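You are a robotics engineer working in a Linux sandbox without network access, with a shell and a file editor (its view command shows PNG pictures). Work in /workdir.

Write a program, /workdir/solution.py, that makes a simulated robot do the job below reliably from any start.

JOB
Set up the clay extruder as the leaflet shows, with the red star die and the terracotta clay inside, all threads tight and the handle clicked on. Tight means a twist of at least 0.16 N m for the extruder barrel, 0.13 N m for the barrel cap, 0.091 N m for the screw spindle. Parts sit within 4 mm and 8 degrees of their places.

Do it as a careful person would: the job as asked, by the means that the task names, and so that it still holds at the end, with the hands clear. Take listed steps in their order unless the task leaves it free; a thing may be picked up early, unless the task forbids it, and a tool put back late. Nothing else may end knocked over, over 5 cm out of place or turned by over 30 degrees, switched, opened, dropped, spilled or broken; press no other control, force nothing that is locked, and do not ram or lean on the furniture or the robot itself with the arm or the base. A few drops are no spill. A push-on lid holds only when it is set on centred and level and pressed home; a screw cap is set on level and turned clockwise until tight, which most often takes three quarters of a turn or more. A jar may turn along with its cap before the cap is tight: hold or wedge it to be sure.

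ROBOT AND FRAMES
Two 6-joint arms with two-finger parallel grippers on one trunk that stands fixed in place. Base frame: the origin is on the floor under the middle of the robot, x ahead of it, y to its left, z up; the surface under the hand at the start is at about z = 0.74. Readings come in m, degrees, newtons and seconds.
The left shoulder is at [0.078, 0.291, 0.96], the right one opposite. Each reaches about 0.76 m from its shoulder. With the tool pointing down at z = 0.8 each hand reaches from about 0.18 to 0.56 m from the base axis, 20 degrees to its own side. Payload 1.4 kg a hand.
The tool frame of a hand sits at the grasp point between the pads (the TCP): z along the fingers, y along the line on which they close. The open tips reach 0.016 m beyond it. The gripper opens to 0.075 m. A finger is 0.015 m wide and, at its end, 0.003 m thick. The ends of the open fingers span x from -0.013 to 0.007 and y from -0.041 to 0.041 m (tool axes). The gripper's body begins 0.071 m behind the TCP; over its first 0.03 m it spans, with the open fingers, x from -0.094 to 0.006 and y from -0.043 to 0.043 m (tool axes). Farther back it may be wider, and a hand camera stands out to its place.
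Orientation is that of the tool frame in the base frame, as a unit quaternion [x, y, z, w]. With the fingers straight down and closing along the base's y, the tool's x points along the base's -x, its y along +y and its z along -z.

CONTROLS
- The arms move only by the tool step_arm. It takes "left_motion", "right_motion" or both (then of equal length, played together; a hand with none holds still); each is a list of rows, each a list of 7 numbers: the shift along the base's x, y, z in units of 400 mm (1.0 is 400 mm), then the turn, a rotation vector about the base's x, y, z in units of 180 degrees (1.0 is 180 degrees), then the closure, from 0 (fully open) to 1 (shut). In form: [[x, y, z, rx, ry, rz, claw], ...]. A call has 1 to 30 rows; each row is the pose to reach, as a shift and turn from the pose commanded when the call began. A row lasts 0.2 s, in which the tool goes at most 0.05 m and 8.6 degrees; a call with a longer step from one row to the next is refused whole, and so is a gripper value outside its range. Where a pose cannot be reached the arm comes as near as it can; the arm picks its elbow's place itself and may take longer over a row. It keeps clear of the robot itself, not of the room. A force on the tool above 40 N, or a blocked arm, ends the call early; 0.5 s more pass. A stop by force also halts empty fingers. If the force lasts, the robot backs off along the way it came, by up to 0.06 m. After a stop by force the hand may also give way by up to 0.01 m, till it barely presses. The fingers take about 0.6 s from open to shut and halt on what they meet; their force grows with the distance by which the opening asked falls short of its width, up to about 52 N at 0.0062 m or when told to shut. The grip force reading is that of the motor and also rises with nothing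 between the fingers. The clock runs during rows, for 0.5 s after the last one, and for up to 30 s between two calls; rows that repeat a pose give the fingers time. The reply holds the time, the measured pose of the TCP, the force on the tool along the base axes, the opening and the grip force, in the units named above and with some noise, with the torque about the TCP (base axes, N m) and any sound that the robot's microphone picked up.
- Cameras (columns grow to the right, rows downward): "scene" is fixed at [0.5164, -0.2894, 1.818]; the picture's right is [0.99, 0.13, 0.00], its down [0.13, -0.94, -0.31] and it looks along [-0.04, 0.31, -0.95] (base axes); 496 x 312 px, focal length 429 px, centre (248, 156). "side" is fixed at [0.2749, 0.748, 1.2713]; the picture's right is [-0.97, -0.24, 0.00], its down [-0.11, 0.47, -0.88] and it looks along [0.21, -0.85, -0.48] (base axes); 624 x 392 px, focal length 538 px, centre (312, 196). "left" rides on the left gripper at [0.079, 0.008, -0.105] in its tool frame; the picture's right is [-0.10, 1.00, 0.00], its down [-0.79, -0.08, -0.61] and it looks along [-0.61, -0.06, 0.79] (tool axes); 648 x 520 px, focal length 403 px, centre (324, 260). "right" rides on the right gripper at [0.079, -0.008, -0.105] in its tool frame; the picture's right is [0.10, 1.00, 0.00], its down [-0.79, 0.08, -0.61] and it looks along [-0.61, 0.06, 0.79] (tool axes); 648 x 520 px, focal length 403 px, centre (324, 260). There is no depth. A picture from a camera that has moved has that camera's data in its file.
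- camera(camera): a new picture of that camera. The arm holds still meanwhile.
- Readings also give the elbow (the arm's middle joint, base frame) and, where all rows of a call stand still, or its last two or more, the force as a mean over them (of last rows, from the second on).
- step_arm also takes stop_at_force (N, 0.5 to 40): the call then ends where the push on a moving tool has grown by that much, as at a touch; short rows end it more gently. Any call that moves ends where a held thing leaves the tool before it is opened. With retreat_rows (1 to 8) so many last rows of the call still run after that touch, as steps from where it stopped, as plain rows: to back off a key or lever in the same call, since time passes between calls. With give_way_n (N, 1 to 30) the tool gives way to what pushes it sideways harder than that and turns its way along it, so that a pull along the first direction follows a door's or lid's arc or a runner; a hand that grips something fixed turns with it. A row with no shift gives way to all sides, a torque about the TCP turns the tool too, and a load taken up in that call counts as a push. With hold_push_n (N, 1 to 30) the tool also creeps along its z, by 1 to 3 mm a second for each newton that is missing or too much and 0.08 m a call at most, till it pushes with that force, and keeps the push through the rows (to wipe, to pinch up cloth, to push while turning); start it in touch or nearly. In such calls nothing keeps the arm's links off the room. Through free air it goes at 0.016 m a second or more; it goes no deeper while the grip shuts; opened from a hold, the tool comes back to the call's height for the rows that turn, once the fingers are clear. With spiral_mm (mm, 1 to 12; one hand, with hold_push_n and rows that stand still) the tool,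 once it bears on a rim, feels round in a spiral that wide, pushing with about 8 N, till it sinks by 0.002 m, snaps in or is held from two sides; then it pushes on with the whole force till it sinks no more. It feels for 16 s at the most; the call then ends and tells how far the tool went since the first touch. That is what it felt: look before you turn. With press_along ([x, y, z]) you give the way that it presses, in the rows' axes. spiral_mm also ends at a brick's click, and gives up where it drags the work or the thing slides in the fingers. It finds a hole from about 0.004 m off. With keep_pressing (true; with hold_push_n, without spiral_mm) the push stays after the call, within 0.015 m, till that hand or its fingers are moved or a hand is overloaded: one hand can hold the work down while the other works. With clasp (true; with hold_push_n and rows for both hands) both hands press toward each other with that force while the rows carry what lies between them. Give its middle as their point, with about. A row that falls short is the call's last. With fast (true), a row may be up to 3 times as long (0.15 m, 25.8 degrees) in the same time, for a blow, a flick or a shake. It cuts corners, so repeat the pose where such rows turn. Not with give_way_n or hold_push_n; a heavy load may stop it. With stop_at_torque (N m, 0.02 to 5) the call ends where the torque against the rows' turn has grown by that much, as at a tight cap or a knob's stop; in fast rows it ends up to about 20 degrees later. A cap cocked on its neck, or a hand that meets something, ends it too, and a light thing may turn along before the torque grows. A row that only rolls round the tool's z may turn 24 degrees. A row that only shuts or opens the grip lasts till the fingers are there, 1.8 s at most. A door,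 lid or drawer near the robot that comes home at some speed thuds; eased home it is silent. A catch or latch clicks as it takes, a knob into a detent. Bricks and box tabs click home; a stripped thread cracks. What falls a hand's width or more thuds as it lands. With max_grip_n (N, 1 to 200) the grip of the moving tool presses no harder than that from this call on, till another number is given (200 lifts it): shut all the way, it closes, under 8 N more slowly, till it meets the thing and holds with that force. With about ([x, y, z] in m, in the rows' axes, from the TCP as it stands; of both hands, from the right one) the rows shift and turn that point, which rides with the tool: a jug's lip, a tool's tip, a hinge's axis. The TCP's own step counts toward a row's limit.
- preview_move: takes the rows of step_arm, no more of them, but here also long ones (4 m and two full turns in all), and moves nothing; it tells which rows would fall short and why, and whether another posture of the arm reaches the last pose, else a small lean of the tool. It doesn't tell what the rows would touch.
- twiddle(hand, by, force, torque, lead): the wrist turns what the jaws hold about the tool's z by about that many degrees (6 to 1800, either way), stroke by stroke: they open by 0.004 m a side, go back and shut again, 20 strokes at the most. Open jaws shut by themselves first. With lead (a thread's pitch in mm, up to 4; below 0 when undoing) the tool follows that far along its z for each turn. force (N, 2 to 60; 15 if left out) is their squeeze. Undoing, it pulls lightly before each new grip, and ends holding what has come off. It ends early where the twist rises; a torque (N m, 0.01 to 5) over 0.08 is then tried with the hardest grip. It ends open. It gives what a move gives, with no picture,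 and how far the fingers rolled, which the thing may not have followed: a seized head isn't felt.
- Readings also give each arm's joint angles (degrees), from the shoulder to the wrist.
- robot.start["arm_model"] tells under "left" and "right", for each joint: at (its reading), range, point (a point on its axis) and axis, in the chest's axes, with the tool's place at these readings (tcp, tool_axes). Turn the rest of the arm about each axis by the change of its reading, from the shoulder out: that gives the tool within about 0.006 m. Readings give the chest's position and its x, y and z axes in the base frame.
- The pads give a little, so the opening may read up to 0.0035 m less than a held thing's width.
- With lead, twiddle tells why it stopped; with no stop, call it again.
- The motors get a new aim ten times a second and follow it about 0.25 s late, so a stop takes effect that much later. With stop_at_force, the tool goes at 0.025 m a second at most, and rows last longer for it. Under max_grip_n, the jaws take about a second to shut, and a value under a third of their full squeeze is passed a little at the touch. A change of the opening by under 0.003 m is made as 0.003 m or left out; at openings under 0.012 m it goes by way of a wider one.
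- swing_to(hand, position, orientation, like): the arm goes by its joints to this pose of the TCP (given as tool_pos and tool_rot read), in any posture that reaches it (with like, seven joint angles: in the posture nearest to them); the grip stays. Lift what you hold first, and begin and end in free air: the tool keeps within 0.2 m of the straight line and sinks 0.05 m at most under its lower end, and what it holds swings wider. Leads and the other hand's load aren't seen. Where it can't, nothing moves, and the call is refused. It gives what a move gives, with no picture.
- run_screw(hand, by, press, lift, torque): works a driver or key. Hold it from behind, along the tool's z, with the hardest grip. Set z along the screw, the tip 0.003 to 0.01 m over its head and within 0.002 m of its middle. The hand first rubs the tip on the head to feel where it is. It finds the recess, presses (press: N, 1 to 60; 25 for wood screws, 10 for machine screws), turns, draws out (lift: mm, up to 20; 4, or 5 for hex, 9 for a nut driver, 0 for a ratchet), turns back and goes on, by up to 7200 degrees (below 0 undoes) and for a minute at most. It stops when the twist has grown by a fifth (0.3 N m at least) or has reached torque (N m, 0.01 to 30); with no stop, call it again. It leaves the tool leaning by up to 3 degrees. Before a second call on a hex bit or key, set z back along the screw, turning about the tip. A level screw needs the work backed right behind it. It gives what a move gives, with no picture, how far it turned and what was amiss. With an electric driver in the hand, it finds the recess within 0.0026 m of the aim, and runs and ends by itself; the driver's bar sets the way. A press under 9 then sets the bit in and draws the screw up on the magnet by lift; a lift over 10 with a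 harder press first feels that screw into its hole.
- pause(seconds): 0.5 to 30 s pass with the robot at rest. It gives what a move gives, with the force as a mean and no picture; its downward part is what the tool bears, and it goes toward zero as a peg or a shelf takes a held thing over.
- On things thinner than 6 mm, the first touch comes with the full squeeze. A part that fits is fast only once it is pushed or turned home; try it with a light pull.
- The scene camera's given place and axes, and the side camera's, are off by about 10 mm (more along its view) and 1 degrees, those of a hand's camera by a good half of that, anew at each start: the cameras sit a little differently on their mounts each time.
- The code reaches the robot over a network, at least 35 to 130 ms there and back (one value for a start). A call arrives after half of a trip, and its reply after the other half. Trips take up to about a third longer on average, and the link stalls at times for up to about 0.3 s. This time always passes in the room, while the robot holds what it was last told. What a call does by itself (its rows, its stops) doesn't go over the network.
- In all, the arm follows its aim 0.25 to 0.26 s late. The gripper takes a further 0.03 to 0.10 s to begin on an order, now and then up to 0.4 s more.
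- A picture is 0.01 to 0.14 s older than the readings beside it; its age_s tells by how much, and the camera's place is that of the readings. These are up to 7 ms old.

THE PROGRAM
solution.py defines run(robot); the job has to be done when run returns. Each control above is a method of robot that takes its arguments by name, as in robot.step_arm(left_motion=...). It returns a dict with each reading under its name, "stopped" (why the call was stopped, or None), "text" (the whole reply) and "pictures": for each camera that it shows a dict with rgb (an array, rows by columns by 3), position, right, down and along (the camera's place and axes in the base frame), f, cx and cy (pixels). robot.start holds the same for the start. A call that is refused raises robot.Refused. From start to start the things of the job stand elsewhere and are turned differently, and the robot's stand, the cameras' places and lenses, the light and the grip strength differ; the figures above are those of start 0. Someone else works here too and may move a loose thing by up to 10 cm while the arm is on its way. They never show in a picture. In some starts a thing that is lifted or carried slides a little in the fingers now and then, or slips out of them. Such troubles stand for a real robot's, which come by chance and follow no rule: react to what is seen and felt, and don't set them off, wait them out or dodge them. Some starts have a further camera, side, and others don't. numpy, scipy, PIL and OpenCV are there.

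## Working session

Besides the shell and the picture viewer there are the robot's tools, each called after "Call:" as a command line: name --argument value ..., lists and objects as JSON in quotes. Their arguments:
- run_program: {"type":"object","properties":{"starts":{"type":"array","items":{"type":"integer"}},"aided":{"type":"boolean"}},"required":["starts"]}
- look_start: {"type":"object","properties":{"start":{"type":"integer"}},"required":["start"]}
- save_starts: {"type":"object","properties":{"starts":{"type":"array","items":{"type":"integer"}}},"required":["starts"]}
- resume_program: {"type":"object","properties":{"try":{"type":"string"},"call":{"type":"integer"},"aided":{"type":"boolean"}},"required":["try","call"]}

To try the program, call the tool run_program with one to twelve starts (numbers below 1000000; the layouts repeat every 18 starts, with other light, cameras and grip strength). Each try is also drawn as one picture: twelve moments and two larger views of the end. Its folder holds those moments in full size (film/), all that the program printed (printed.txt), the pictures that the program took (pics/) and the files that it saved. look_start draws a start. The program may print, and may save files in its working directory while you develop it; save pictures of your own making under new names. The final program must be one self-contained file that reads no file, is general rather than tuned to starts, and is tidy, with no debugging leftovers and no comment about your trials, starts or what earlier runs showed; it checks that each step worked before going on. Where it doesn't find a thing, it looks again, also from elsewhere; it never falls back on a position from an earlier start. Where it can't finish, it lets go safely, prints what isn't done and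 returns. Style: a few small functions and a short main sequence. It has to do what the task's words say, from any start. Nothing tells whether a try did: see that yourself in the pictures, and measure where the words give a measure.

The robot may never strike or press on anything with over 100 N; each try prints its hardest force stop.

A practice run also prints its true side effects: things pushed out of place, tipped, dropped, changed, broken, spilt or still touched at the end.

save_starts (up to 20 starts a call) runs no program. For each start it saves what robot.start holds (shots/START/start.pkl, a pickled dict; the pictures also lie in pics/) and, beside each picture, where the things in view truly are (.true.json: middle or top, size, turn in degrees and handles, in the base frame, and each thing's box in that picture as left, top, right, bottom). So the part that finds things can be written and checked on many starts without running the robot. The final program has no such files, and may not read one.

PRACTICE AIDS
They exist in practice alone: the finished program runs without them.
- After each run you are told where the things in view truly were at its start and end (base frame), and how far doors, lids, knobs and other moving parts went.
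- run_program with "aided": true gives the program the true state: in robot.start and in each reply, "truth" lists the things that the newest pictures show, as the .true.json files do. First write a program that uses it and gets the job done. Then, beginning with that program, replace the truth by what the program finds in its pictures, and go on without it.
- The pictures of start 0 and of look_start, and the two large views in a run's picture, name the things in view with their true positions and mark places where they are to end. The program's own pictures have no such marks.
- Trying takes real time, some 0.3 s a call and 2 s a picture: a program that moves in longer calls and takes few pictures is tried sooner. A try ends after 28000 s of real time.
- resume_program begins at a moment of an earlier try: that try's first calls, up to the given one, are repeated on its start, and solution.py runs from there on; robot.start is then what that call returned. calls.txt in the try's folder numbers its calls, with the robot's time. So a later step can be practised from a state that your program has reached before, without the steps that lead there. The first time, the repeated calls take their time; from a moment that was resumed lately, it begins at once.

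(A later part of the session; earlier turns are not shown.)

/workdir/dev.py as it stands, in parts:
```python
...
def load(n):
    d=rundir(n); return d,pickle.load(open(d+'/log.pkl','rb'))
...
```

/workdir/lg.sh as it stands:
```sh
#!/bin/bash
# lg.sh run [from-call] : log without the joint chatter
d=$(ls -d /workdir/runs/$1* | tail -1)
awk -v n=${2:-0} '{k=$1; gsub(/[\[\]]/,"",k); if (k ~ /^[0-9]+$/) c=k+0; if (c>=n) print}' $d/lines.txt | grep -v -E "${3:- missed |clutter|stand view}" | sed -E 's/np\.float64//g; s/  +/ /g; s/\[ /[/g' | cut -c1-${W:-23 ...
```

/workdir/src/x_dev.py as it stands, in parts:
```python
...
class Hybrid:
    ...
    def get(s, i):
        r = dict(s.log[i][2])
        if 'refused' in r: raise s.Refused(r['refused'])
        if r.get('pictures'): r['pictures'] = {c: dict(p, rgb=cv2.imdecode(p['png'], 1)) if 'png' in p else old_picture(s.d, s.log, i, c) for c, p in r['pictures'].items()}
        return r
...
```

```bash
cd /workdir && cat > tr.py <<'E'
"""truth history: python3 tr.py run name from to"""
import sys,pickle,glob,numpy as np
d=sorted(glob.glob(f'/workdir/runs/{sys.argv[1]}*'))[-1]; log=pickle.load(open(d+'/log.pkl','rb')); last=None
for i in range(int(sys.argv[3]),min(int(sys.argv[4]),len(log))):
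    for t in log[i][2].get('truth') or []:
        if sys.argv[2] in t['name'] and 'block' not in t['name']:
            k=([round(c*1000) for c in t['centre']],t['yaw'],t['tilt'])
            if k!=last: print(i,log[i][0],log[i][2].get('t'),*k)
            last=k
E
python3 tr.py 027_start109 barrel 90 130 | grep -v "516"; python3 tr.py 027_start109 spindle 378 560; python3 tr.py 027_start112 'extruder barrel' 110 146; python3 tr.py 027_start109 handle 0 680
```

```text
90 step_arm 176.8 [481, 344, 759] 159.0 95
91 step_arm 178.2 [481, 344, 759] 159.0 95
92 step_arm 179.7 [481, 344, 759] 151.0 95
93 step_arm 181.7 [480, 345, 801] 152.0 95
94 camera None [480, 345, 801] 152.0 95
95 step_arm 196.0 [433, 304, 759] -105.0 95
96 swing_to 196.8 [428, 292, 759] -5.0 95
97 step_arm 198.3 [428, 292, 759] -5.0 95
98 step_arm 200.3 [428, 292, 759] -5.0 95
99 camera None [428, 292, 759] -5.0 95
100 step_arm 201.6 [428, 292, 759] -5.0 95
101 step_arm 203.6 [428, 292, 759] -5.0 95
102 step_arm 206.3 [428, 292, 759] -5.0 95
103 step_arm 208.9 [428, 292, 759] -5.0 95
104 camera None [428, 292, 759] -5.0 95
105 step_arm 211.0 [428, 292, 759] -5.0 95
106 camera None [428, 292, 759] -5.0 95
107 step_arm 213.0 [428, 292, 759] -5.0 95
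108 camera None [428, 292, 759] -5.0 95
109 step_arm 216.4 [428, 292, 759] -5.0 95
110 camera None [428, 292, 759] -5.0 95
111 step_arm 218.5 [428, 292, 759] -5.0 95
112 camera None [428, 292, 759] -5.0 95
113 step_arm 220.6 [428, 292, 759] -5.0 95
114 camera None [428, 292, 759] -5.0 95
115 step_arm 223.3 [428, 292, 759] -5.0 95
116 step_arm 226.8 [428, 292, 759] -5.0 95
117 camera None [428, 292, 759] -5.0 95
118 step_arm 228.8 [428, 292, 759] -5.0 95
119 camera None [428, 292, 759] -5.0 95
120 step_arm 230.9 [428, 292, 759] -5.0 95
121 camera None [428, 292, 759] -5.0 95
122 step_arm 234.2 [428, 292, 759] -5.0 95
123 step_arm 248.3 [428, 292, 759] -5.0 95
124 camera None [428, 292, 759] -5.0 95
125 step_arm 250.4 [428, 292, 759] -5.0 95
126 step_arm 252.0 [428, 292, 759] -5.0 95
127 step_arm 253.6 [428, 292, 759] -5.0 95
128 step_arm 255.2 [428, 292, 759] -5.0 95
129 step_arm 256.9 [428, 289, 759] 45.0 94
378 camera None [680, -121, 753] -149.0 90
448 step_arm 976.3 [682, -124, 753] -57.0 90
449 step_arm 978.3 [683, -124, 805] -62.0 89
450 camera None [681, -124, 800] -60.0 89
451 step_arm 990.7 [346, -85, 795] -89.0 89
452 camera None [346, -84, 795] -89.0 89
453 step_arm 993.0 [347, -76, 756] -81.0 92
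454 step_arm 994.6 [343, -80, 754] -84.0 91
455 step_arm 996.0 [342, -80, 753] -85.0 91
456 step_arm 997.6 [342, -80, 754] -88.0 90
465 step_arm 1021.5 [342, -80, 753] -89.0 90
466 step_arm 1023.4 [347, -33, 751] 71.0 81
467 swing_to 1024.1 [355, -5, 754] -102.0 90
468 step_arm 1025.7 [355, -2, 754] -102.0 90
494 step_arm 1076.3 [299, 14, 754] 58.0 90
524 step_arm 1128.5 [299, 14, 753] 59.0 90
525 step_arm 1130.2 [299, 14, 790] 60.0 90
527 step_arm 1144.8 [554, 49, 954] 12.0 2
528 step_arm 1148.4 [555, 49, 954] 12.0 2
531 step_arm 1153.0 [559, 50, 952] 12.0 0
534 step_arm 1157.7 [560, 50, 947] 12.0 1
535 step_arm 1159.3 [561, 49, 947] 12.0 0
536 step_arm 1161.1 [561, 50, 941] 12.0 1
537 step_arm 1163.1 [560, 50, 940] 13.0 0
540 step_arm 1169.5 [560, 50, 939] -56.0 0
549 step_arm 1194.3 [560, 49, 939] -60.0 0
550 step_arm 1199.1 [560, 49, 938] -155.0 0
551 step_arm 1200.9 [560, 50, 938] -155.0 0
555 step_arm 1210.9 [560, 49, 938] -158.0 0
556 step_arm 1214.9 [560, 50, 937] 107.0 0
559 step_arm 1223.8 [560, 49, 937] 103.0 0
110 step_arm 211.6 [330, 127, 759] -83.0 95
111 step_arm 213.2 [330, 127, 759] -84.0 95
112 step_arm 215.1 [335, 123, 802] -93.0 94
114 step_arm 231.4 [507, 51, 867] -168.0 2
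118 step_arm 240.8 [507, 52, 868] -168.0 2
119 step_arm 242.0 [510, 50, 850] -169.0 0
0 start 0.0 [450, 37, 752] 65.0 0
662 step_arm 1484.4 [451, 37, 752] 65.0 0
663 step_arm 1486.0 [454, 34, 752] 66.0 1
664 step_arm 1488.3 [410, 23, 784] 61.0 11
666 step_arm 1502.3 [545, 50, 969] 152.0 4
667 step_arm 1505.8 [546, 45, 972] 151.0 3
670 step_arm 1510.5 [554, 45, 997] 151.0 1
673 step_arm 1515.2 [563, 46, 979] 154.0 1
674 step_arm 1516.8 [552, 48, 982] 154.0 2
675 step_arm 1518.4 [561, 47, 978] 156.0 3
676 step_arm 1520.0 [554, 48, 985] 152.0 1
677 step_arm 1521.6 [559, 47, 979] 153.0 1
678 step_arm 1523.2 [559, 46, 979] 153.0 1
679 step_arm 1525.2 [560, 51, 975] 152.0 1
```

```bash
cd /workdir && W=200 ./lg.sh 027_start109 618 'stand |confirm|find ' | sed -n '/PICK handle/,$p' | grep -v -E "^\[6[3-5][0-9]\] (left|right) missed" | head -70; python3 - <<'E'
import pickle,numpy as np
log=pickle.load(open('/workdir/runs/027_start109/log.pkl','rb'))
for i in (380,382,383): r=log[i][2]; print(i,r['right_joint angles'],r['right_tool_pos'],r['right_force'],r['text'].split('\n')[0][:100],np.round(log[i][1]['right_motion'][-3:],3).tolist())
for i in range(666,685): 
    r=log[i][2]
    if 'left_force' in r: print(i,r['left_joint angles'],r['left_tool_pos'],r['left_force'])
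E
```

```text
[652] PICK handle left 0.94 40 0 t 1450.8
[654] TRUTH handle [450. 37. 752.] 65.0 0 model [443.2 25.2 753.7]
[654] pregrasp [-2.5 -4.2 2. 0. -0. -0.3]
[655] settle [-5.61 -11.36 4.06 -0.09 -0.42 -0.6 ] 13.33
[656] settle [-3.88 -11.39 3.29 -0.29 -0.82 -0.83] 12.53
[658] settle [-7.65 -9.77 -1.66 0.12 0.18 -0.47] 12.53
[659] settle [-8.82 -12.72 -0.81 -0.53 0.5 -0.48] 15.53
[660] left missed [1.61 -0.03 0.16 0.49 0.06 0.05] run [1.9 0. 0. 0. 0. 0. ]
[660] settle [-10.12 -9.45 -1.1 -0.36 0.78 -0.38] 13.92
[661] left missed [1.51 0.11 -0.11 0.99 0.05 -0.18] run [1.9 0. 0. 0. 0.8 2.9]
[661] settle [-10.59 -8.29 -0.77 -0.9 0.51 -1. ] 13.54
[662] left missed [0.6 0.76 -0.07 0.31 -0.54 -0.31] run [0. 0.8 0. 1.4 -4.1 -3.8]
[662] miss [6.5 4.6 5.2 -1.8 -0.3 1.2]
[663] left missed [0.03 0.05 -0.08 0.04 0.03 -0.04] run [0. 0. 0. 0. 0. 0.]
[663] gap 21.8
[664] left missed [-2.39 1.06 -2.49 -3. -0.07 -0.34] run [1.4 -3.7 -3.2 7.9 1.5 0.1]
[665] fit handle [0.43, 0.94] [0.2 2. -5.2 8.5 -4.2 -1.2]
[665] TRUTH handle [410. 23. 784.] 61.0 11 model [405.7 15.6 786.6]
[665] CHECKPOINT handle_held 665 t 1488.3
[666] left missed [-0.91 -1.93 -0.19 -3.7 -0.35 -0.17] run [-0.7 9. -8.6 -9. 9. 9. ]
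[667] right missed [-0.1 -0.19 0.56 -0.11 -0.07 0.19] run [9. 9. -9. -8.1 -9. -9. ]
[669] fit tower [0.89] [0.3 -0.1 2.7 0. 0. -0. ]
[669] fit handle [0.31, 0.33, 0.52, 0.34, 0.44, 0.44, 0.23, 0.45] [-4. 0.5 5.1 -0.8 -1. -1.9]
[669] both [0.51 0.87 0.81 1. ] part [-14.6 -3.6 219.3 3. -1.6] tower [551.9 40.3 743.6]
[670] left missed [-1. 1.08 0.2 -0.37 0.1 0.41] run [-1.2 -0.5 -0.8 -2. -0.4 -0.4]
[672] fit tower [0.81] [-0.1 0.1 -1.5 0. 0. -0. ]
[672] fit handle [0.52, 0.57, 0.28, 0.37, 0.53, 0.27, 0.33, 0.25] [1.3 -0.2 1.5 -2.9 -5.3 -1.3]
[672] both [0.37 0.89 0.82 0.96] part [-6.3 -6.4 246.6 -2.3 1.3] tower [552.3 40.2 741.8]
[672] settle [5.44 6.88 -3.95 0.46 0.86 0.41] 9.68
[673] left missed [-0.34 -0.95 0.23 0.97 0.33 -0.05] run [0. 1.5 0. -0.3 2.8 1.3]
[673] settle [-1.86 6.23 1.42 -0.08 0.63 -0.31] 6.69
[674] left missed [-0.85 0.3 -0.07 -1.41 -0.25 -0. ] run [0. -0.8 0. 1.1 1.3 0. ]
[674] settle [8.93 3.53 0.55 -0.92 0.22 -0.38] 9.67
[675] left missed [-0.39 -1.14 0.65 -0.01 -0.08 0.15] run [0. 1. -1.5 0. 2.5 1.4]
[675] settle [-0.5 4.41 1.79 -1.29 0.5 -1.08] 5.1
[676] left missed [-0.72 0.37 -0.17 -0.7 -0.14 0.08] run [-2.3 -1. 0. 0.8 -6.1 -2.1]
[676] settle [6.79 3.74 -0.36 -0.24 -0.31 0.17] 7.77
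[677] left missed [-0.34 -0.55 -0.06 0.15 0.55 0.12] run [0. 0.4 0. -1. 2.1 0.9]
[677] settled [-2.1 -4.7 228.4 -0.3 -0.6 -27.3]
[678] left missed [-0.02 0.63 0.02 0.06 0.05 0.05] run [0. 0.9 0. 0. 0. 0. ]
[678] sunk [-1.9 -5.1 226.4 -0.2 -0.7 -27.4] [-10.2, 7.0, 1.2]
[679] left missed [0.67 0.97 -0.61 0.47 0.96 -0.04] run [-1.1 -0.4 2.5 -2.3 -1.7 -0.7]
[679] landed [0.8 3. 224. -0.4 1. -28. ] [5.7, -4.9, 3.0]
[681] fit tower [0.81] [1.5 3.8 0.3 -0. 0. -0. ]
[681] fit handle [0.88] [1.7 0.4 -1.8 0.8 0.4 2.3]
[681] both [0.86 0.96 0.81 0.91] part [-0.3 0.6 222.8 -0.1 0.1] tower [555.1 43.2 741.2]
[682] left missed [-2.02 -0.46 0.23 0.02 -3.13 0.5 ] run [0.1 0.3 1. -1.1 0.1 0. ]
[682] press 8 [-2.9 -7.6 213.4 -1. -2.3 -28.1] [-2.7, 5.8, 14.5] False
[683] left missed [0.33 0.48 -1.4 1.41 0.81 -0.67] run [-2. -0.5 0.2 0. -3.2 0.4]
[683] press 12 [-0.3 -0.2 214.4 0. 1.1 -27.9] [0.7, -2.8, 11.6] False
[684] left missed [-1.66 -0.56 -0.32 0.46 -2.27 0.4 ] run [0.4 0.5 -1.4 1.4 1. -0.5]
[684] press 16 [-3.1 -7. 209.7 -0.5 -1.9 -28.2] [-11.6, 10.4, 17.8] True
[685] left missed [-0.69 0.34 0.56 -0.45 -0.45 -0.04] run [0. 0. 0. 0. 0. 0.]
[686] left missed [-1.27 0.6 -0.01 0.09 -0.94 0.21] run [0.2 -5.6 -3.8 7.5 0.1 0.1]
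[687] left missed [-0.32 -1.18 -0.04 -0.02 0.11 0.02] run [-3.5 9. -9. 9. -3. 1.3]
[688] right missed [0.18 0.37 -0.61 0.47 0.05 -0.22] run [0.3 0.9 -1.4 0.8 -0. 0.3]
[690] fit tower [0.97] [-1.2 -3.6 0.6 0. 0. 0. ]
[690] both [0.08 0.4 0.99 0.96] part [0.5 1.2 215.3 1.8 0.6] tower [554. 39.4 741.7]
[690] SETBACK the handle is not in its place
[691] right missed [0.01 -0.23 0.06 -0.19 0. -0.2 ] run [-9. -9. 9. 7.7 9. 9. ]
[692] left missed [-0.25 0.05 0.05 -0.05 0.02 0.01] run [0. 0. 0. 0. 0. 0.]
[693] left missed [-0.07 -0. -0.84 0.35 -0.02 0.02] run [0. 1.5 -9. 9. 0. 0. ]
[694] left missed [0.34 0.91 -0.13 -0.82 0.47 0.58] run [-9. -9. 9. 9. -1.4 -9. ]
[695] left missed [0.23 -1.08 0.32 0.18 0.29 0.39] run [-6.3 5.2 -3.8 -1.1 2.7 -1.6]
[697] left missed [-1. 0.72 0.85 -0.58 0.17 0.52] run [1.5 -6.3 -3.6 -4.2 -3.2 1.9]
[699] left missed [-0.72 0.16 0.77 -0.76 0.01 0.17] run [0.3 -3.8 -1.1 -7.9 -2.6 2.8]
[701] left missed [-1.01 -0.57 -0.03 0. 0.18 -0.2 ] run [9. 9. 1.2 9. 4.5 9. ]
[703] left missed [0.03 0.27 0.04 0.27 0. -0.51] run [-2.5 -6.1 -3.3 -4.7 4.1 -1.9]
[705] left missed [-0.09 -0.26 0.47 -0.39 -0.55 -0.63] run [-1.5 -4.6 -1.2 -7.3 3.1 -3.1]
[707] left missed [0.8 -0.03 -0.24 0.02 0.04 0.36] run [-9. 1. 9. 9. -8.1 -9. ]
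380 [14.9, 75.6, 0.0, 32.5, 28.8, 78.5, -11.7] [0.6905, -0.1071, 0.8025] [-8.8, -1.2, -0.3] t: 836.7 [[0.698, 0.081, -0.636, 0.019, -0.028, -0.119, 0.387], [0.698, 0.081, -0.636, 0.019, -0.028, -0.119, 0.387], [0.684, 0.079, -0.634, 0.015, -0.022, -0.112, 0.387]]
382 [14.0, 79.0, 0.0, 33.3, 26.1, 77.4, -13.4] [0.6897, -0.1161, 0.7668] [-3.3, -1.0, 0.8] t: 838.9 [[0.003, -0.014, -0.1, -0.001, 0.001, 0.011, 0.387], [0.003, -0.014, -0.1, -0.001, 0.001, 0.011, 0.387], [0.004, -0.016, -0.087, -0.0, 0.001, 0.005, 0.387]]
383 [14.1, 78.9, 0.0, 36.1, 24.2, 77.6, -13.1] [0.6841, -0.1165, 0.7535] [-2.1, -0.6, 2.0] t: 840.1 [[-0.072, -0.026, -0.188, -0.008, 0.03, -0.013, 0.387], [-0.034, -0.013, -0.1, -0.004, 0.011, -0.009, 0.387], [-0.001, -0.001, -0.009, 0.001, -0.007, -0.005, 0.387]]
666 [28.5, 26.2, 0.0, 76.9, 30.6, 91.5, -0.2] [0.53, 0.0499, 1.0022] [1.3, 0.9, -1.3]
667 [28.8, 26.2, 0.0, 76.8, 29.9, 91.5, -0.2] [0.5307, 0.0459, 1.0046] [1.8, -0.3, -2.3]
670 [28.3, 24.7, 0.0, 75.7, 29.1, 91.0, -1.0] [0.5366, 0.047, 1.0281] [-0.2, 0.8, 1.3]
673 [28.7, 27.0, 0.0, 75.7, 27.6, 93.6, 0.4] [0.5445, 0.0461, 1.0108] [1.8, 1.0, -0.3]
674 [29.5, 26.0, 0.0, 75.7, 30.2, 95.1, 0.4] [0.5342, 0.0477, 1.0138] [-4.4, 2.4, -2.7]
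675 [29.9, 28.1, 0.0, 73.5, 30.3, 97.6, 1.6] [0.5429, 0.0459, 1.01] [2.3, 1.0, -0.6]
676 [28.4, 26.8, 0.0, 73.6, 31.7, 91.8, -0.6] [0.5373, 0.0487, 1.0166] [1.8, -0.5, 2.1]
677 [28.7, 27.8, 0.0, 73.6, 30.7, 93.3, 0.3] [0.5416, 0.0472, 1.0106] [3.3, -1.2, 1.0]
678 [28.7, 28.0, 0.0, 73.7, 30.5, 93.3, 0.2] [0.5419, 0.0467, 1.0087] [-10.2, 7.0, 1.2]
679 [26.9, 26.8, 0.0, 76.5, 28.0, 90.6, -0.5] [0.5446, 0.0561, 1.0059] [5.7, -4.9, 3.0]
682 [29.0, 27.3, 0.0, 77.7, 26.4, 93.8, -1.0] [0.5414, 0.0464, 0.9969] [-2.7, 5.8, 14.5]
683 [26.6, 26.4, 0.0, 79.3, 25.0, 89.7, 0.1] [0.5447, 0.0559, 0.9974] [0.7, -2.8, 11.6]
684 [28.7, 27.6, 0.0, 78.0, 26.3, 93.0, -0.8] [0.5415, 0.0473, 0.9932] [-11.6, 10.4, 17.8]
```

```bash
cd /workdir && wc -l src/*.py e5.py m8.py && cat src/a_geom.py src/b_arm.py
```

```text
  152 src/a_geom.py
  221 src/b_arm.py
  189 src/c_view.py
   81 src/d_cal.py
   77 src/e_parts.py
   74 src/f_room.py
   93 src/g_plan.py
   35 src/h_cell.py
  129 src/i_finding.py
   92 src/j_handling.py
  210 src/k_building.py
   39 src/l_main.py
   60 src/x_dev.py
   31 e5.py
    1 m8.py
 1484 total
"""Sets up the clay extruder: die, barrel, clay, piston, cap, spindle and handle.

Lengths are in mm and angles in degrees; a pose is a 4 x 4 matrix in the base frame.
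The left arm assembles. The right arm fetches far parts and watches from the side.
"""
import collections
import itertools
import math

import cv2
import numpy as np
from numpy.linalg import inv, norm
from scipy.spatial import ConvexHull, cKDTree
from scipy.spatial.transform import Rotation

TABLE = 740.0


class Setback(Exception):
    """A step did not work."""


# ---------------------------------------------------------------- poses and shapes

def frame(x=0.0, y=0.0, z=0.0, rx=0.0, ry=0.0, rz=0.0):
    """The pose with this shift and this rotation vector."""
    pose = np.eye(4)
    pose[:3, :3] = cv2.Rodrigues(np.radians([rx, ry, rz]))[0]
    pose[:3, 3] = x, y, z
    return pose


def apply(pose, points):
    return np.asarray(points) @ pose[:3, :3].T + pose[:3, 3]


def change(start, end):
    """The shift and the rotation vector, in base axes, from one pose to another."""
    turn = Rotation.from_matrix(end[:3, :3] @ start[:3, :3].T).as_rotvec(degrees=True)
    return np.r_[end[:3, 3] - start[:3, 3], turn]


def changed(pose, step):
    moved = frame(0, 0, 0, *step[3:]) @ pose
    moved[:3, 3] = pose[:3, 3] + step[:3]
    return moved


def raised(pose, height):
    return frame(z=height) @ pose


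def line(start, end, pace=30.0):
    """Poses along the straight way to end, at most pace mm or pace / 5 degrees apart."""
    step = change(start, end)
    count = math.ceil(max(norm(step[:3]), 5 * norm(step[3:]), 1e-6) / pace)
    return [changed(start, step * (i + 1) / count) for i in range(count)]


def pointing(yaw, pitch):
    """A tool that points down, pitched forward and then turned about the vertical."""
    return frame(rz=yaw) @ frame(ry=180 - pitch)


def heading(pose):
    """The yaw of a tool pose."""
    return math.degrees(math.atan2(-pose[0, 1], pose[1, 1]))


class Solid:
    """A convex body."""

    def __init__(self, points):
        hull = ConvexHull(np.array(points, float))
        self.corners = hull.points[hull.vertices]
        self.planes = np.unique(hull.equations.round(4), axis=0)

    def hides(self, eye, points, grow):
        """Whether the solid, grown a little, stands between the eye and each point."""
        along = (points - eye) @ self.planes[:, :3].T
        reach = grow - self.planes[:, :3] @ eye - self.planes[:, 3]
        cuts = reach / np.where(abs(along) < 1e-9, 1e-9, along)
        enter = np.where(along < 0, cuts, 0).max(1)
        leave = np.where(along >= 0, cuts, 9).min(1)
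        return (enter < leave) & (enter < 1 - 2 / norm(points - eye, axis=1))


def disc(radius, low, high, bevel=0.5, sides=48):
    rings = [(radius - bevel, low), (radius, low + bevel), (radius, high - bevel), (radius - bevel, high)]
    angles = np.arange(sides) * 2 * np.pi / sides
    return Solid([(r * math.cos(a), r * math.sin(a), z) for r, z in rings for a in angles])


def box(low, high, bevel=0.5):
    middle, half = np.add(high, low) / 2, np.subtract(high, low) / 2
    return Solid([middle + (half - bevel * (1 - axis)) * side
                  for side in itertools.product((-1, 1), repeat=3) for axis in np.eye(3)])


class Body:
    """Solids at a pose; tint is the range of their colour, if they have but one."""

    def __init__(self, solids, pose=None, tint=None):
        self.solids, self.pose, self.tint = list(solids), pose, tint

    @property
    def middle(self):
        corners = np.vstack([solid.corners for solid in self.solids])
        return apply(self.pose, (corners.min(0) + corners.max(0)) / 2)

    def contour(self, view, spacing):
        """Points that the view sees on the solids' borders, each with the border's direction."""
        eye, found = apply(inv(self.pose), view.pose[:3, 3]), []
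        for solid in self.solids:
            pixels = view.pixels(solid.corners, self.pose)
            ring = cv2.convexHull(pixels.astype(np.float32), returnPoints=False)[:, 0]
            marks = along_line(solid.corners[[*ring, ring[0]]], view, self.pose, spacing)
            for other in self.solids:
                if other is not solid:
                    marks = marks[~other.hides(eye, marks[:, :3], 0.4)]
            found.append(marks)
        return np.vstack(found)


class Fingers(Body):
    """The two fingers of a gripper, with the border that its own camera sees."""

    BORDER = [(-36.2, 1.25, -20), (-5.8, 0, 14.8), (6.8, 0, 14.8), (6.8, 2.8, 14.8), (6.8, 5.1, 2), (6.8, 6.1, -4),
              (6.8, 7.6, -12), (6.8, 13, -25)]

    def __init__(self, pose, gap):
        tip = [(x, y, z) for z, back, thick in ((15, -6, 3), (-4, -24, 7)) for x in (6, back) for y in (0, thick)]
        shank = tip[4:] + [(x, y, z) for z in (-55, -75) for x in (6, -75) for y in (0, 32)]
        self.sides = [np.array([1, side, 1]) for side in (1, -1)]
        self.aside = np.array([0, gap / 2, 0])
        super().__init__([Solid((piece + self.aside) * side) for piece in (tip, shank) for side in self.sides], pose)

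    def contour(self, view, spacing):
        return np.vstack([along_line(((self.BORDER + self.aside) * side)[::side[1]], view, self.pose, spacing)
                          for side in self.sides])


def along_line(corners, view, pose, spacing):
    """Rows of (point, normal in the picture), spacing pixels apart along a polyline."""
    sides = np.diff(view.pixels(corners, pose), axis=0)
    lengths = norm(sides, axis=1)
    marks = np.arange(spacing / 2, min(lengths.sum(), 4000), spacing)
    k = np.searchsorted(lengths.cumsum(), marks)
    left = ((lengths.cumsum()[k] - marks) / lengths[k])[:, None]
    return np.c_[corners[k] * left + corners[k + 1] * (1 - left), sides[k, ::-1] * [1, -1] / lengths[k, None]]


# ---------------------------------------------------------------- arms

JOINT_LOW = np.array([-148, -88, 28, -88, 2, -118.0])
JOINT_HIGH = np.array([173, 118, 175, 88, 178, 118.0])
FRICTION = np.array([0.55, 1.3, 0.95, 0.9, 0.9, 0.9])      # by which a moving link trails its aim
SAG = np.array([0, -0.1, -0.25, 0, 0, 0])
STIFFNESS = np.array([1.4, 1.4, 1.4, 0.7, 0.175, 0.175])    # N m for each degree
UPPER_ARM, FOREARM, WRIST, HAND = 264.0, (245.0, 60.0), 74.0, (44.0, 0.0, 166.3)
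OPEN = 75.0


def links(sign, q, errors=np.zeros((6, 3))):
    """The poses of an arm's six links and of its tool; sign is 1 for the left arm, -1 for the right."""
    places = errors + [(60, 300 * sign, 960), (20, 0, 0), (0, 0, UPPER_ARM), (FOREARM[0], 0, FOREARM[1]),
                       (WRIST, 0, 0), (0, 0, 0)]
    turns = [(0, 0, -sign * q[0]), (0, q[1], 0), (0, q[2] - 90, 0), (0, q[3], 0),
             (0, 0, sign * (q[4] - 90)), (-sign * q[5], 0, 0)]
    steps = [frame(*place, *turn) for place, turn in zip(places, turns)] + [frame(HAND[2], 0, -HAND[0], ry=90)]
    return list(itertools.accumulate(steps, np.matmul))


def angles(sign, pose):
    """The joint angles for a tool pose. Out of reach, the elbow comes out below its range."""
    x, y, z = apply(pose, np.negative(HAND)) - (60, 300 * sign, 960)
    azimuth = math.degrees(math.atan2(y, x))
    tool = frame(rz=-azimuth)[:3, :3] @ pose[:3, :3]
    pitch = (math.degrees(math.atan2(-tool[2, 2], tool[0, 2])) + 90) % 360 - 90
    side = math.degrees(math.asin(max(-1, min(1, tool[1, 2]))))
    out = math.hypot(x, y) - 20 - WRIST * math.cos(math.radians(pitch))
    up = z + WRIST * math.sin(math.radians(pitch))
    lower = math.hypot(*FOREARM)
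    span = min(max(math.hypot(out, up), 50), UPPER_ARM + lower - 0.01)
    lean = math.acos((UPPER_ARM**2 + span**2 - lower**2) / (2 * UPPER_ARM * span))
    bend = math.acos((UPPER_ARM**2 + lower**2 - span**2) / (2 * UPPER_ARM * lower))
    shoulder = math.degrees(math.atan2(out, up) - lean)
    elbow = 180 - math.degrees(bend - math.atan2(FOREARM[1], FOREARM[0]))
    rest = (frame(ry=pitch) @ frame(rz=side) @ frame(ry=90))[:3, :3].T @ tool
    roll = math.degrees(math.atan2(rest[1, 0], rest[0, 0]))
    return np.array([-sign * azimuth, shoulder, elbow, pitch + 90 - shoulder - elbow, 90 + sign * side, -sign * roll])


def camera_pose(picture):
    u, _, vt = np.linalg.svd(np.transpose([picture["right"], picture["down"], picture["along"]]))
    pose = frame(*np.multiply(picture["position"], 1000))
    pose[:3, :3] = u @ vt
    return pose


class Arm:
    """An arm that moves in true coordinates: its calibration and its friction are allowed for."""

    def __init__(self, robot, side):
        self.robot, self.side, self.sign = robot, side, 1 if side == "left" else -1
        self.zero, self.errors, self.calibrated, self.stopped = np.zeros(6), np.zeros((6, 3)), False, False
        self.snaps = 0
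        self.take(robot.start)
        self.aim, self.load, self.claw = self.joints.copy(), np.zeros(6), 0.0
        self.leads = np.array([SAG + FRICTION, SAG - FRICTION])
        self.drawn_mount = inv(links(self.sign, self.joints)[-1]) @ camera_pose(robot.start["pictures"][side])
        self.mount = self.drawn_mount
        self.home = self.joints_for(frame(270, 400 * self.sign, 980) @ pointing(10 * self.sign, 0))

    def take(self, reply):
        read = frame(*np.multiply(reply[self.side + "_tool_pos"], 1000))
        read[:3, :3] = Rotation.from_quat(reply[self.side + "_tool_rot"]).as_matrix()
        self.joints, self.gap, self.reply = angles(self.sign, read), 1000 * reply[self.side + "_finger_gap"], reply
        self.snaps += "snap" in reply["text"]

    def tool_at(self, joints):
        return links(self.sign, joints + self.zero, self.errors)[-1]

    @property
    def pose(self):
        return self.tool_at(self.joints)

    def joints_for(self, pose):
        wanted = pose
        for _ in range(3):
            q = angles(self.sign, wanted) - self.zero
            if q[2] < 20:
                break
            wanted = wanted @ inv(self.tool_at(q)) @ pose
        return q

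    def slack(self, pose):
        """By about how many degrees a tool pose stays inside the joints' ranges and off the robot's own body."""
        q = angles(self.sign, pose) - self.zero
        x, y, _ = apply(pose, self.mount[:3, 3])
        return min((q - JOINT_LOW).min(), (JOINT_HIGH - q).min(), (math.hypot(x - 60, max(abs(y) - 300, 0)) - 100) / 3)

    def send(self, aims, claws, **options):
        """Plays one row for each set of aimed joint angles."""
        start = links(self.sign, self.aim)[-1]
        rows = [[*(change(start, links(self.sign, q)[-1]) / [400, 400, 400, 180, 180, 180]).tolist(), claw]
                for q, claw in zip(aims, claws)]
        reply = self.robot.step_arm(**{self.side + "_motion": rows}, **options)
        self.aim = np.array(aims[-1])
        return reply

    def spaced(self, aims):
        """The aims, with as many between them as the longest step of a row calls for."""
        rows = []
        for a, b in zip([self.aim, *aims], aims):
            count, excess = 1, 2
            while excess > 1:
                poses = [links(self.sign, q)[-1] for q in np.linspace(a, b, count + 1)]
                excess = max(max(norm(step[:3]) / 48, norm(step[3:]) / 8.4) for step in map(change, poses, poses[1:]))
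                count = math.ceil(count * max(excess, 1))
            rows += list(np.linspace(a, b, count + 1)[1:])
        return rows

    def follow(self, way, rest=1, free=True, gap=None, push=0.0, **options):
        """Takes the links through these joint angles, aiming ahead by friction; False if stopped.

        With gap the fingers go there first. With push the tool bears straight down with that force.
        After a move in free air the aim is eased, and the friction is learned from what was missed.
        """
        if way and self.stopped:
            self.rest_here()
        aims, last, run, claw = [], self.joints, np.zeros(6), self.claw
        lead = self.aim - self.load - last
        if gap is not None:
            aims = [last + self.leads.mean(0)] * 2 if self.load.any() else []
            self.claw, self.load = float(1 - gap / OPEN), np.zeros(6)
        waiting = len(self.spaced(aims))
        aims += [aims[-1] if aims else self.aim] * (gap is not None)
        if push and not self.load.any():
            aims += [last + lead + share * push * self.give(last) for share in (0.5, 1)]
        for q in way:
            step = q - last
            run = np.where((step * run >= 0) | (abs(step) < 0.1), run + step, step)
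            wanted = np.select([run > 0.05, run < -0.05], self.leads, lead)
            self.load = push * self.give(q) if push else np.zeros(6)
            if abs(wanted - lead).max() > 0.5:
                aims.append(last + wanted + self.load)
            aims.append(q + wanted + self.load)
            last, lead = q, wanted
        aims = self.spaced(aims + aims[-1:] * (rest + free) + [last + self.leads.mean(0)] * free)
        claws = [claw] * waiting + [self.claw] * (len(aims) - waiting)
        for i in range(0, len(aims), 30):
            reply = self.send(aims[i:i + 30], claws[i:i + 30], **options)
            self.take(reply)
            if reply["stopped"] or "out of reach" in reply["text"]:
                LOG(self.side, 'STOPPED', reply['stopped'], [l for l in reply['text'].split('\n') if 'reach' in l])
                self.aim, self.load, self.stopped = self.joints, np.zeros(6), True
                return False
        missed = last - self.joints
        LOG(self.side, 'missed', missed, 'run', np.clip(run, -9, 9).round(1))
        if free:
            self.leads += np.clip(0.5 * missed, -0.4, 0.4) * [run > 0.05, run < -0.05]
        return True

    def rest_here(self):
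        """Makes the present pose the commanded one; after a stop the command is not known."""
        self.aim, self.stopped = self.joints, False
        self.take(self.robot.swing_to(hand=self.side, position=self.reply[self.side + "_tool_pos"],
                                      orientation=self.reply[self.side + "_tool_rot"],
                                      like=self.reply[self.side + "_joint angles"]))

    def straight(self, *poses, pace=30.0):
        return [self.joints_for(pose) for a, b in zip((self.pose,) + poses, poses) for pose in line(a, b, pace)]

    def play(self, way, **options):
        if not self.follow(way, **options):
            raise Setback(f"the {self.side} arm was stopped: {self.reply['stopped'] or 'out of reach'}")

    def move(self, *poses, pace=30.0, **options):
        self.play(self.straight(*poses, pace=pace), **options)

    def slopes(self, point, q=None):
        """How a degree at each joint shifts and turns the tool's point; one column for each joint."""
        q = self.joints if q is None else q
        here = self.tool_at(q) @ frame(*point)
        return np.transpose([change(here, self.tool_at(q + step) @ frame(*point)) for step in np.eye(6)])

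    def give(self, q):
        """By how far each joint is aimed past its place for each newton of downward push."""
        return -self.slopes((0, 0, 8), q)[2] * np.degrees(0.001) / STIFFNESS

    def settle(self, pose, point=(0, 0, 0), within=1.0, hover=0.0, tries=5):
        """Brings the tool's point to where the pose puts it, moving only joints that are worth their scatter.

        With hover it stays that much higher, where the shoulder alone can lower it to the place.
        """
        for _ in range(tries):
            slopes, weights = self.slopes(point), np.diag([1, 1, 0.3 if hover else 0.6, 0.5, 0.5, 0.3])
            sink = slopes[:, 1] / slopes[2, 1]
            weights[:2, 2] = -sink[:2] * bool(hover)
            miss = weights @ (change(self.pose @ frame(*point), pose @ frame(*point)) + hover * sink)
            LOG('settle', miss, round(norm(miss), 2))
            if norm(miss[:3]) < within and norm(miss[3:]) < 1:
                break
            options = []
            for used in list(itertools.product((0, 1), repeat=6))[1:]:
                moving = weights @ slopes * used
                step = np.linalg.lstsq(moving, miss, rcond=1e-6)[0]
                options.append((norm(miss - moving @ step) ** 2 + norm(0.2 * moving) ** 2, step))
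            self.play([self.joints + min(options, key=lambda option: option[0])[1]])

    def sink(self, depth, point=(0, 0, 0), **options):
        """Lowers the tool's point by the shoulder alone, which keeps it from swaying."""
        step = np.eye(6)[1] * -depth / self.slopes(point)[2, 1]
        return self.follow(list(np.linspace(self.joints, self.joints + step, 2 + int(abs(depth) / 3))[1:]), **options)

    def grip(self, gap, force=200):
        """Opens to gap; 0 shuts the fingers with that force."""
        self.follow([], free=False, gap=gap, max_grip_n=force)

    def look(self):
        return View(self.robot.camera(camera=self.side)["pictures"][self.side], self)

    def eye_on(self, target, yaw, pitch, distance, aside=14.0):
        """The tool pose from which the camera sees target at that distance, clear of the fingertips."""
        pose = pointing(yaw, pitch)
        seen = apply(self.mount @ frame(rx=aside), (0, 0, distance))
        return frame(*(np.array(target) - apply(pose, seen))) @ pose

    def bearing(self, point):
        return math.degrees(math.atan2(point[1] - 300 * self.sign, point[0] - 60))
```

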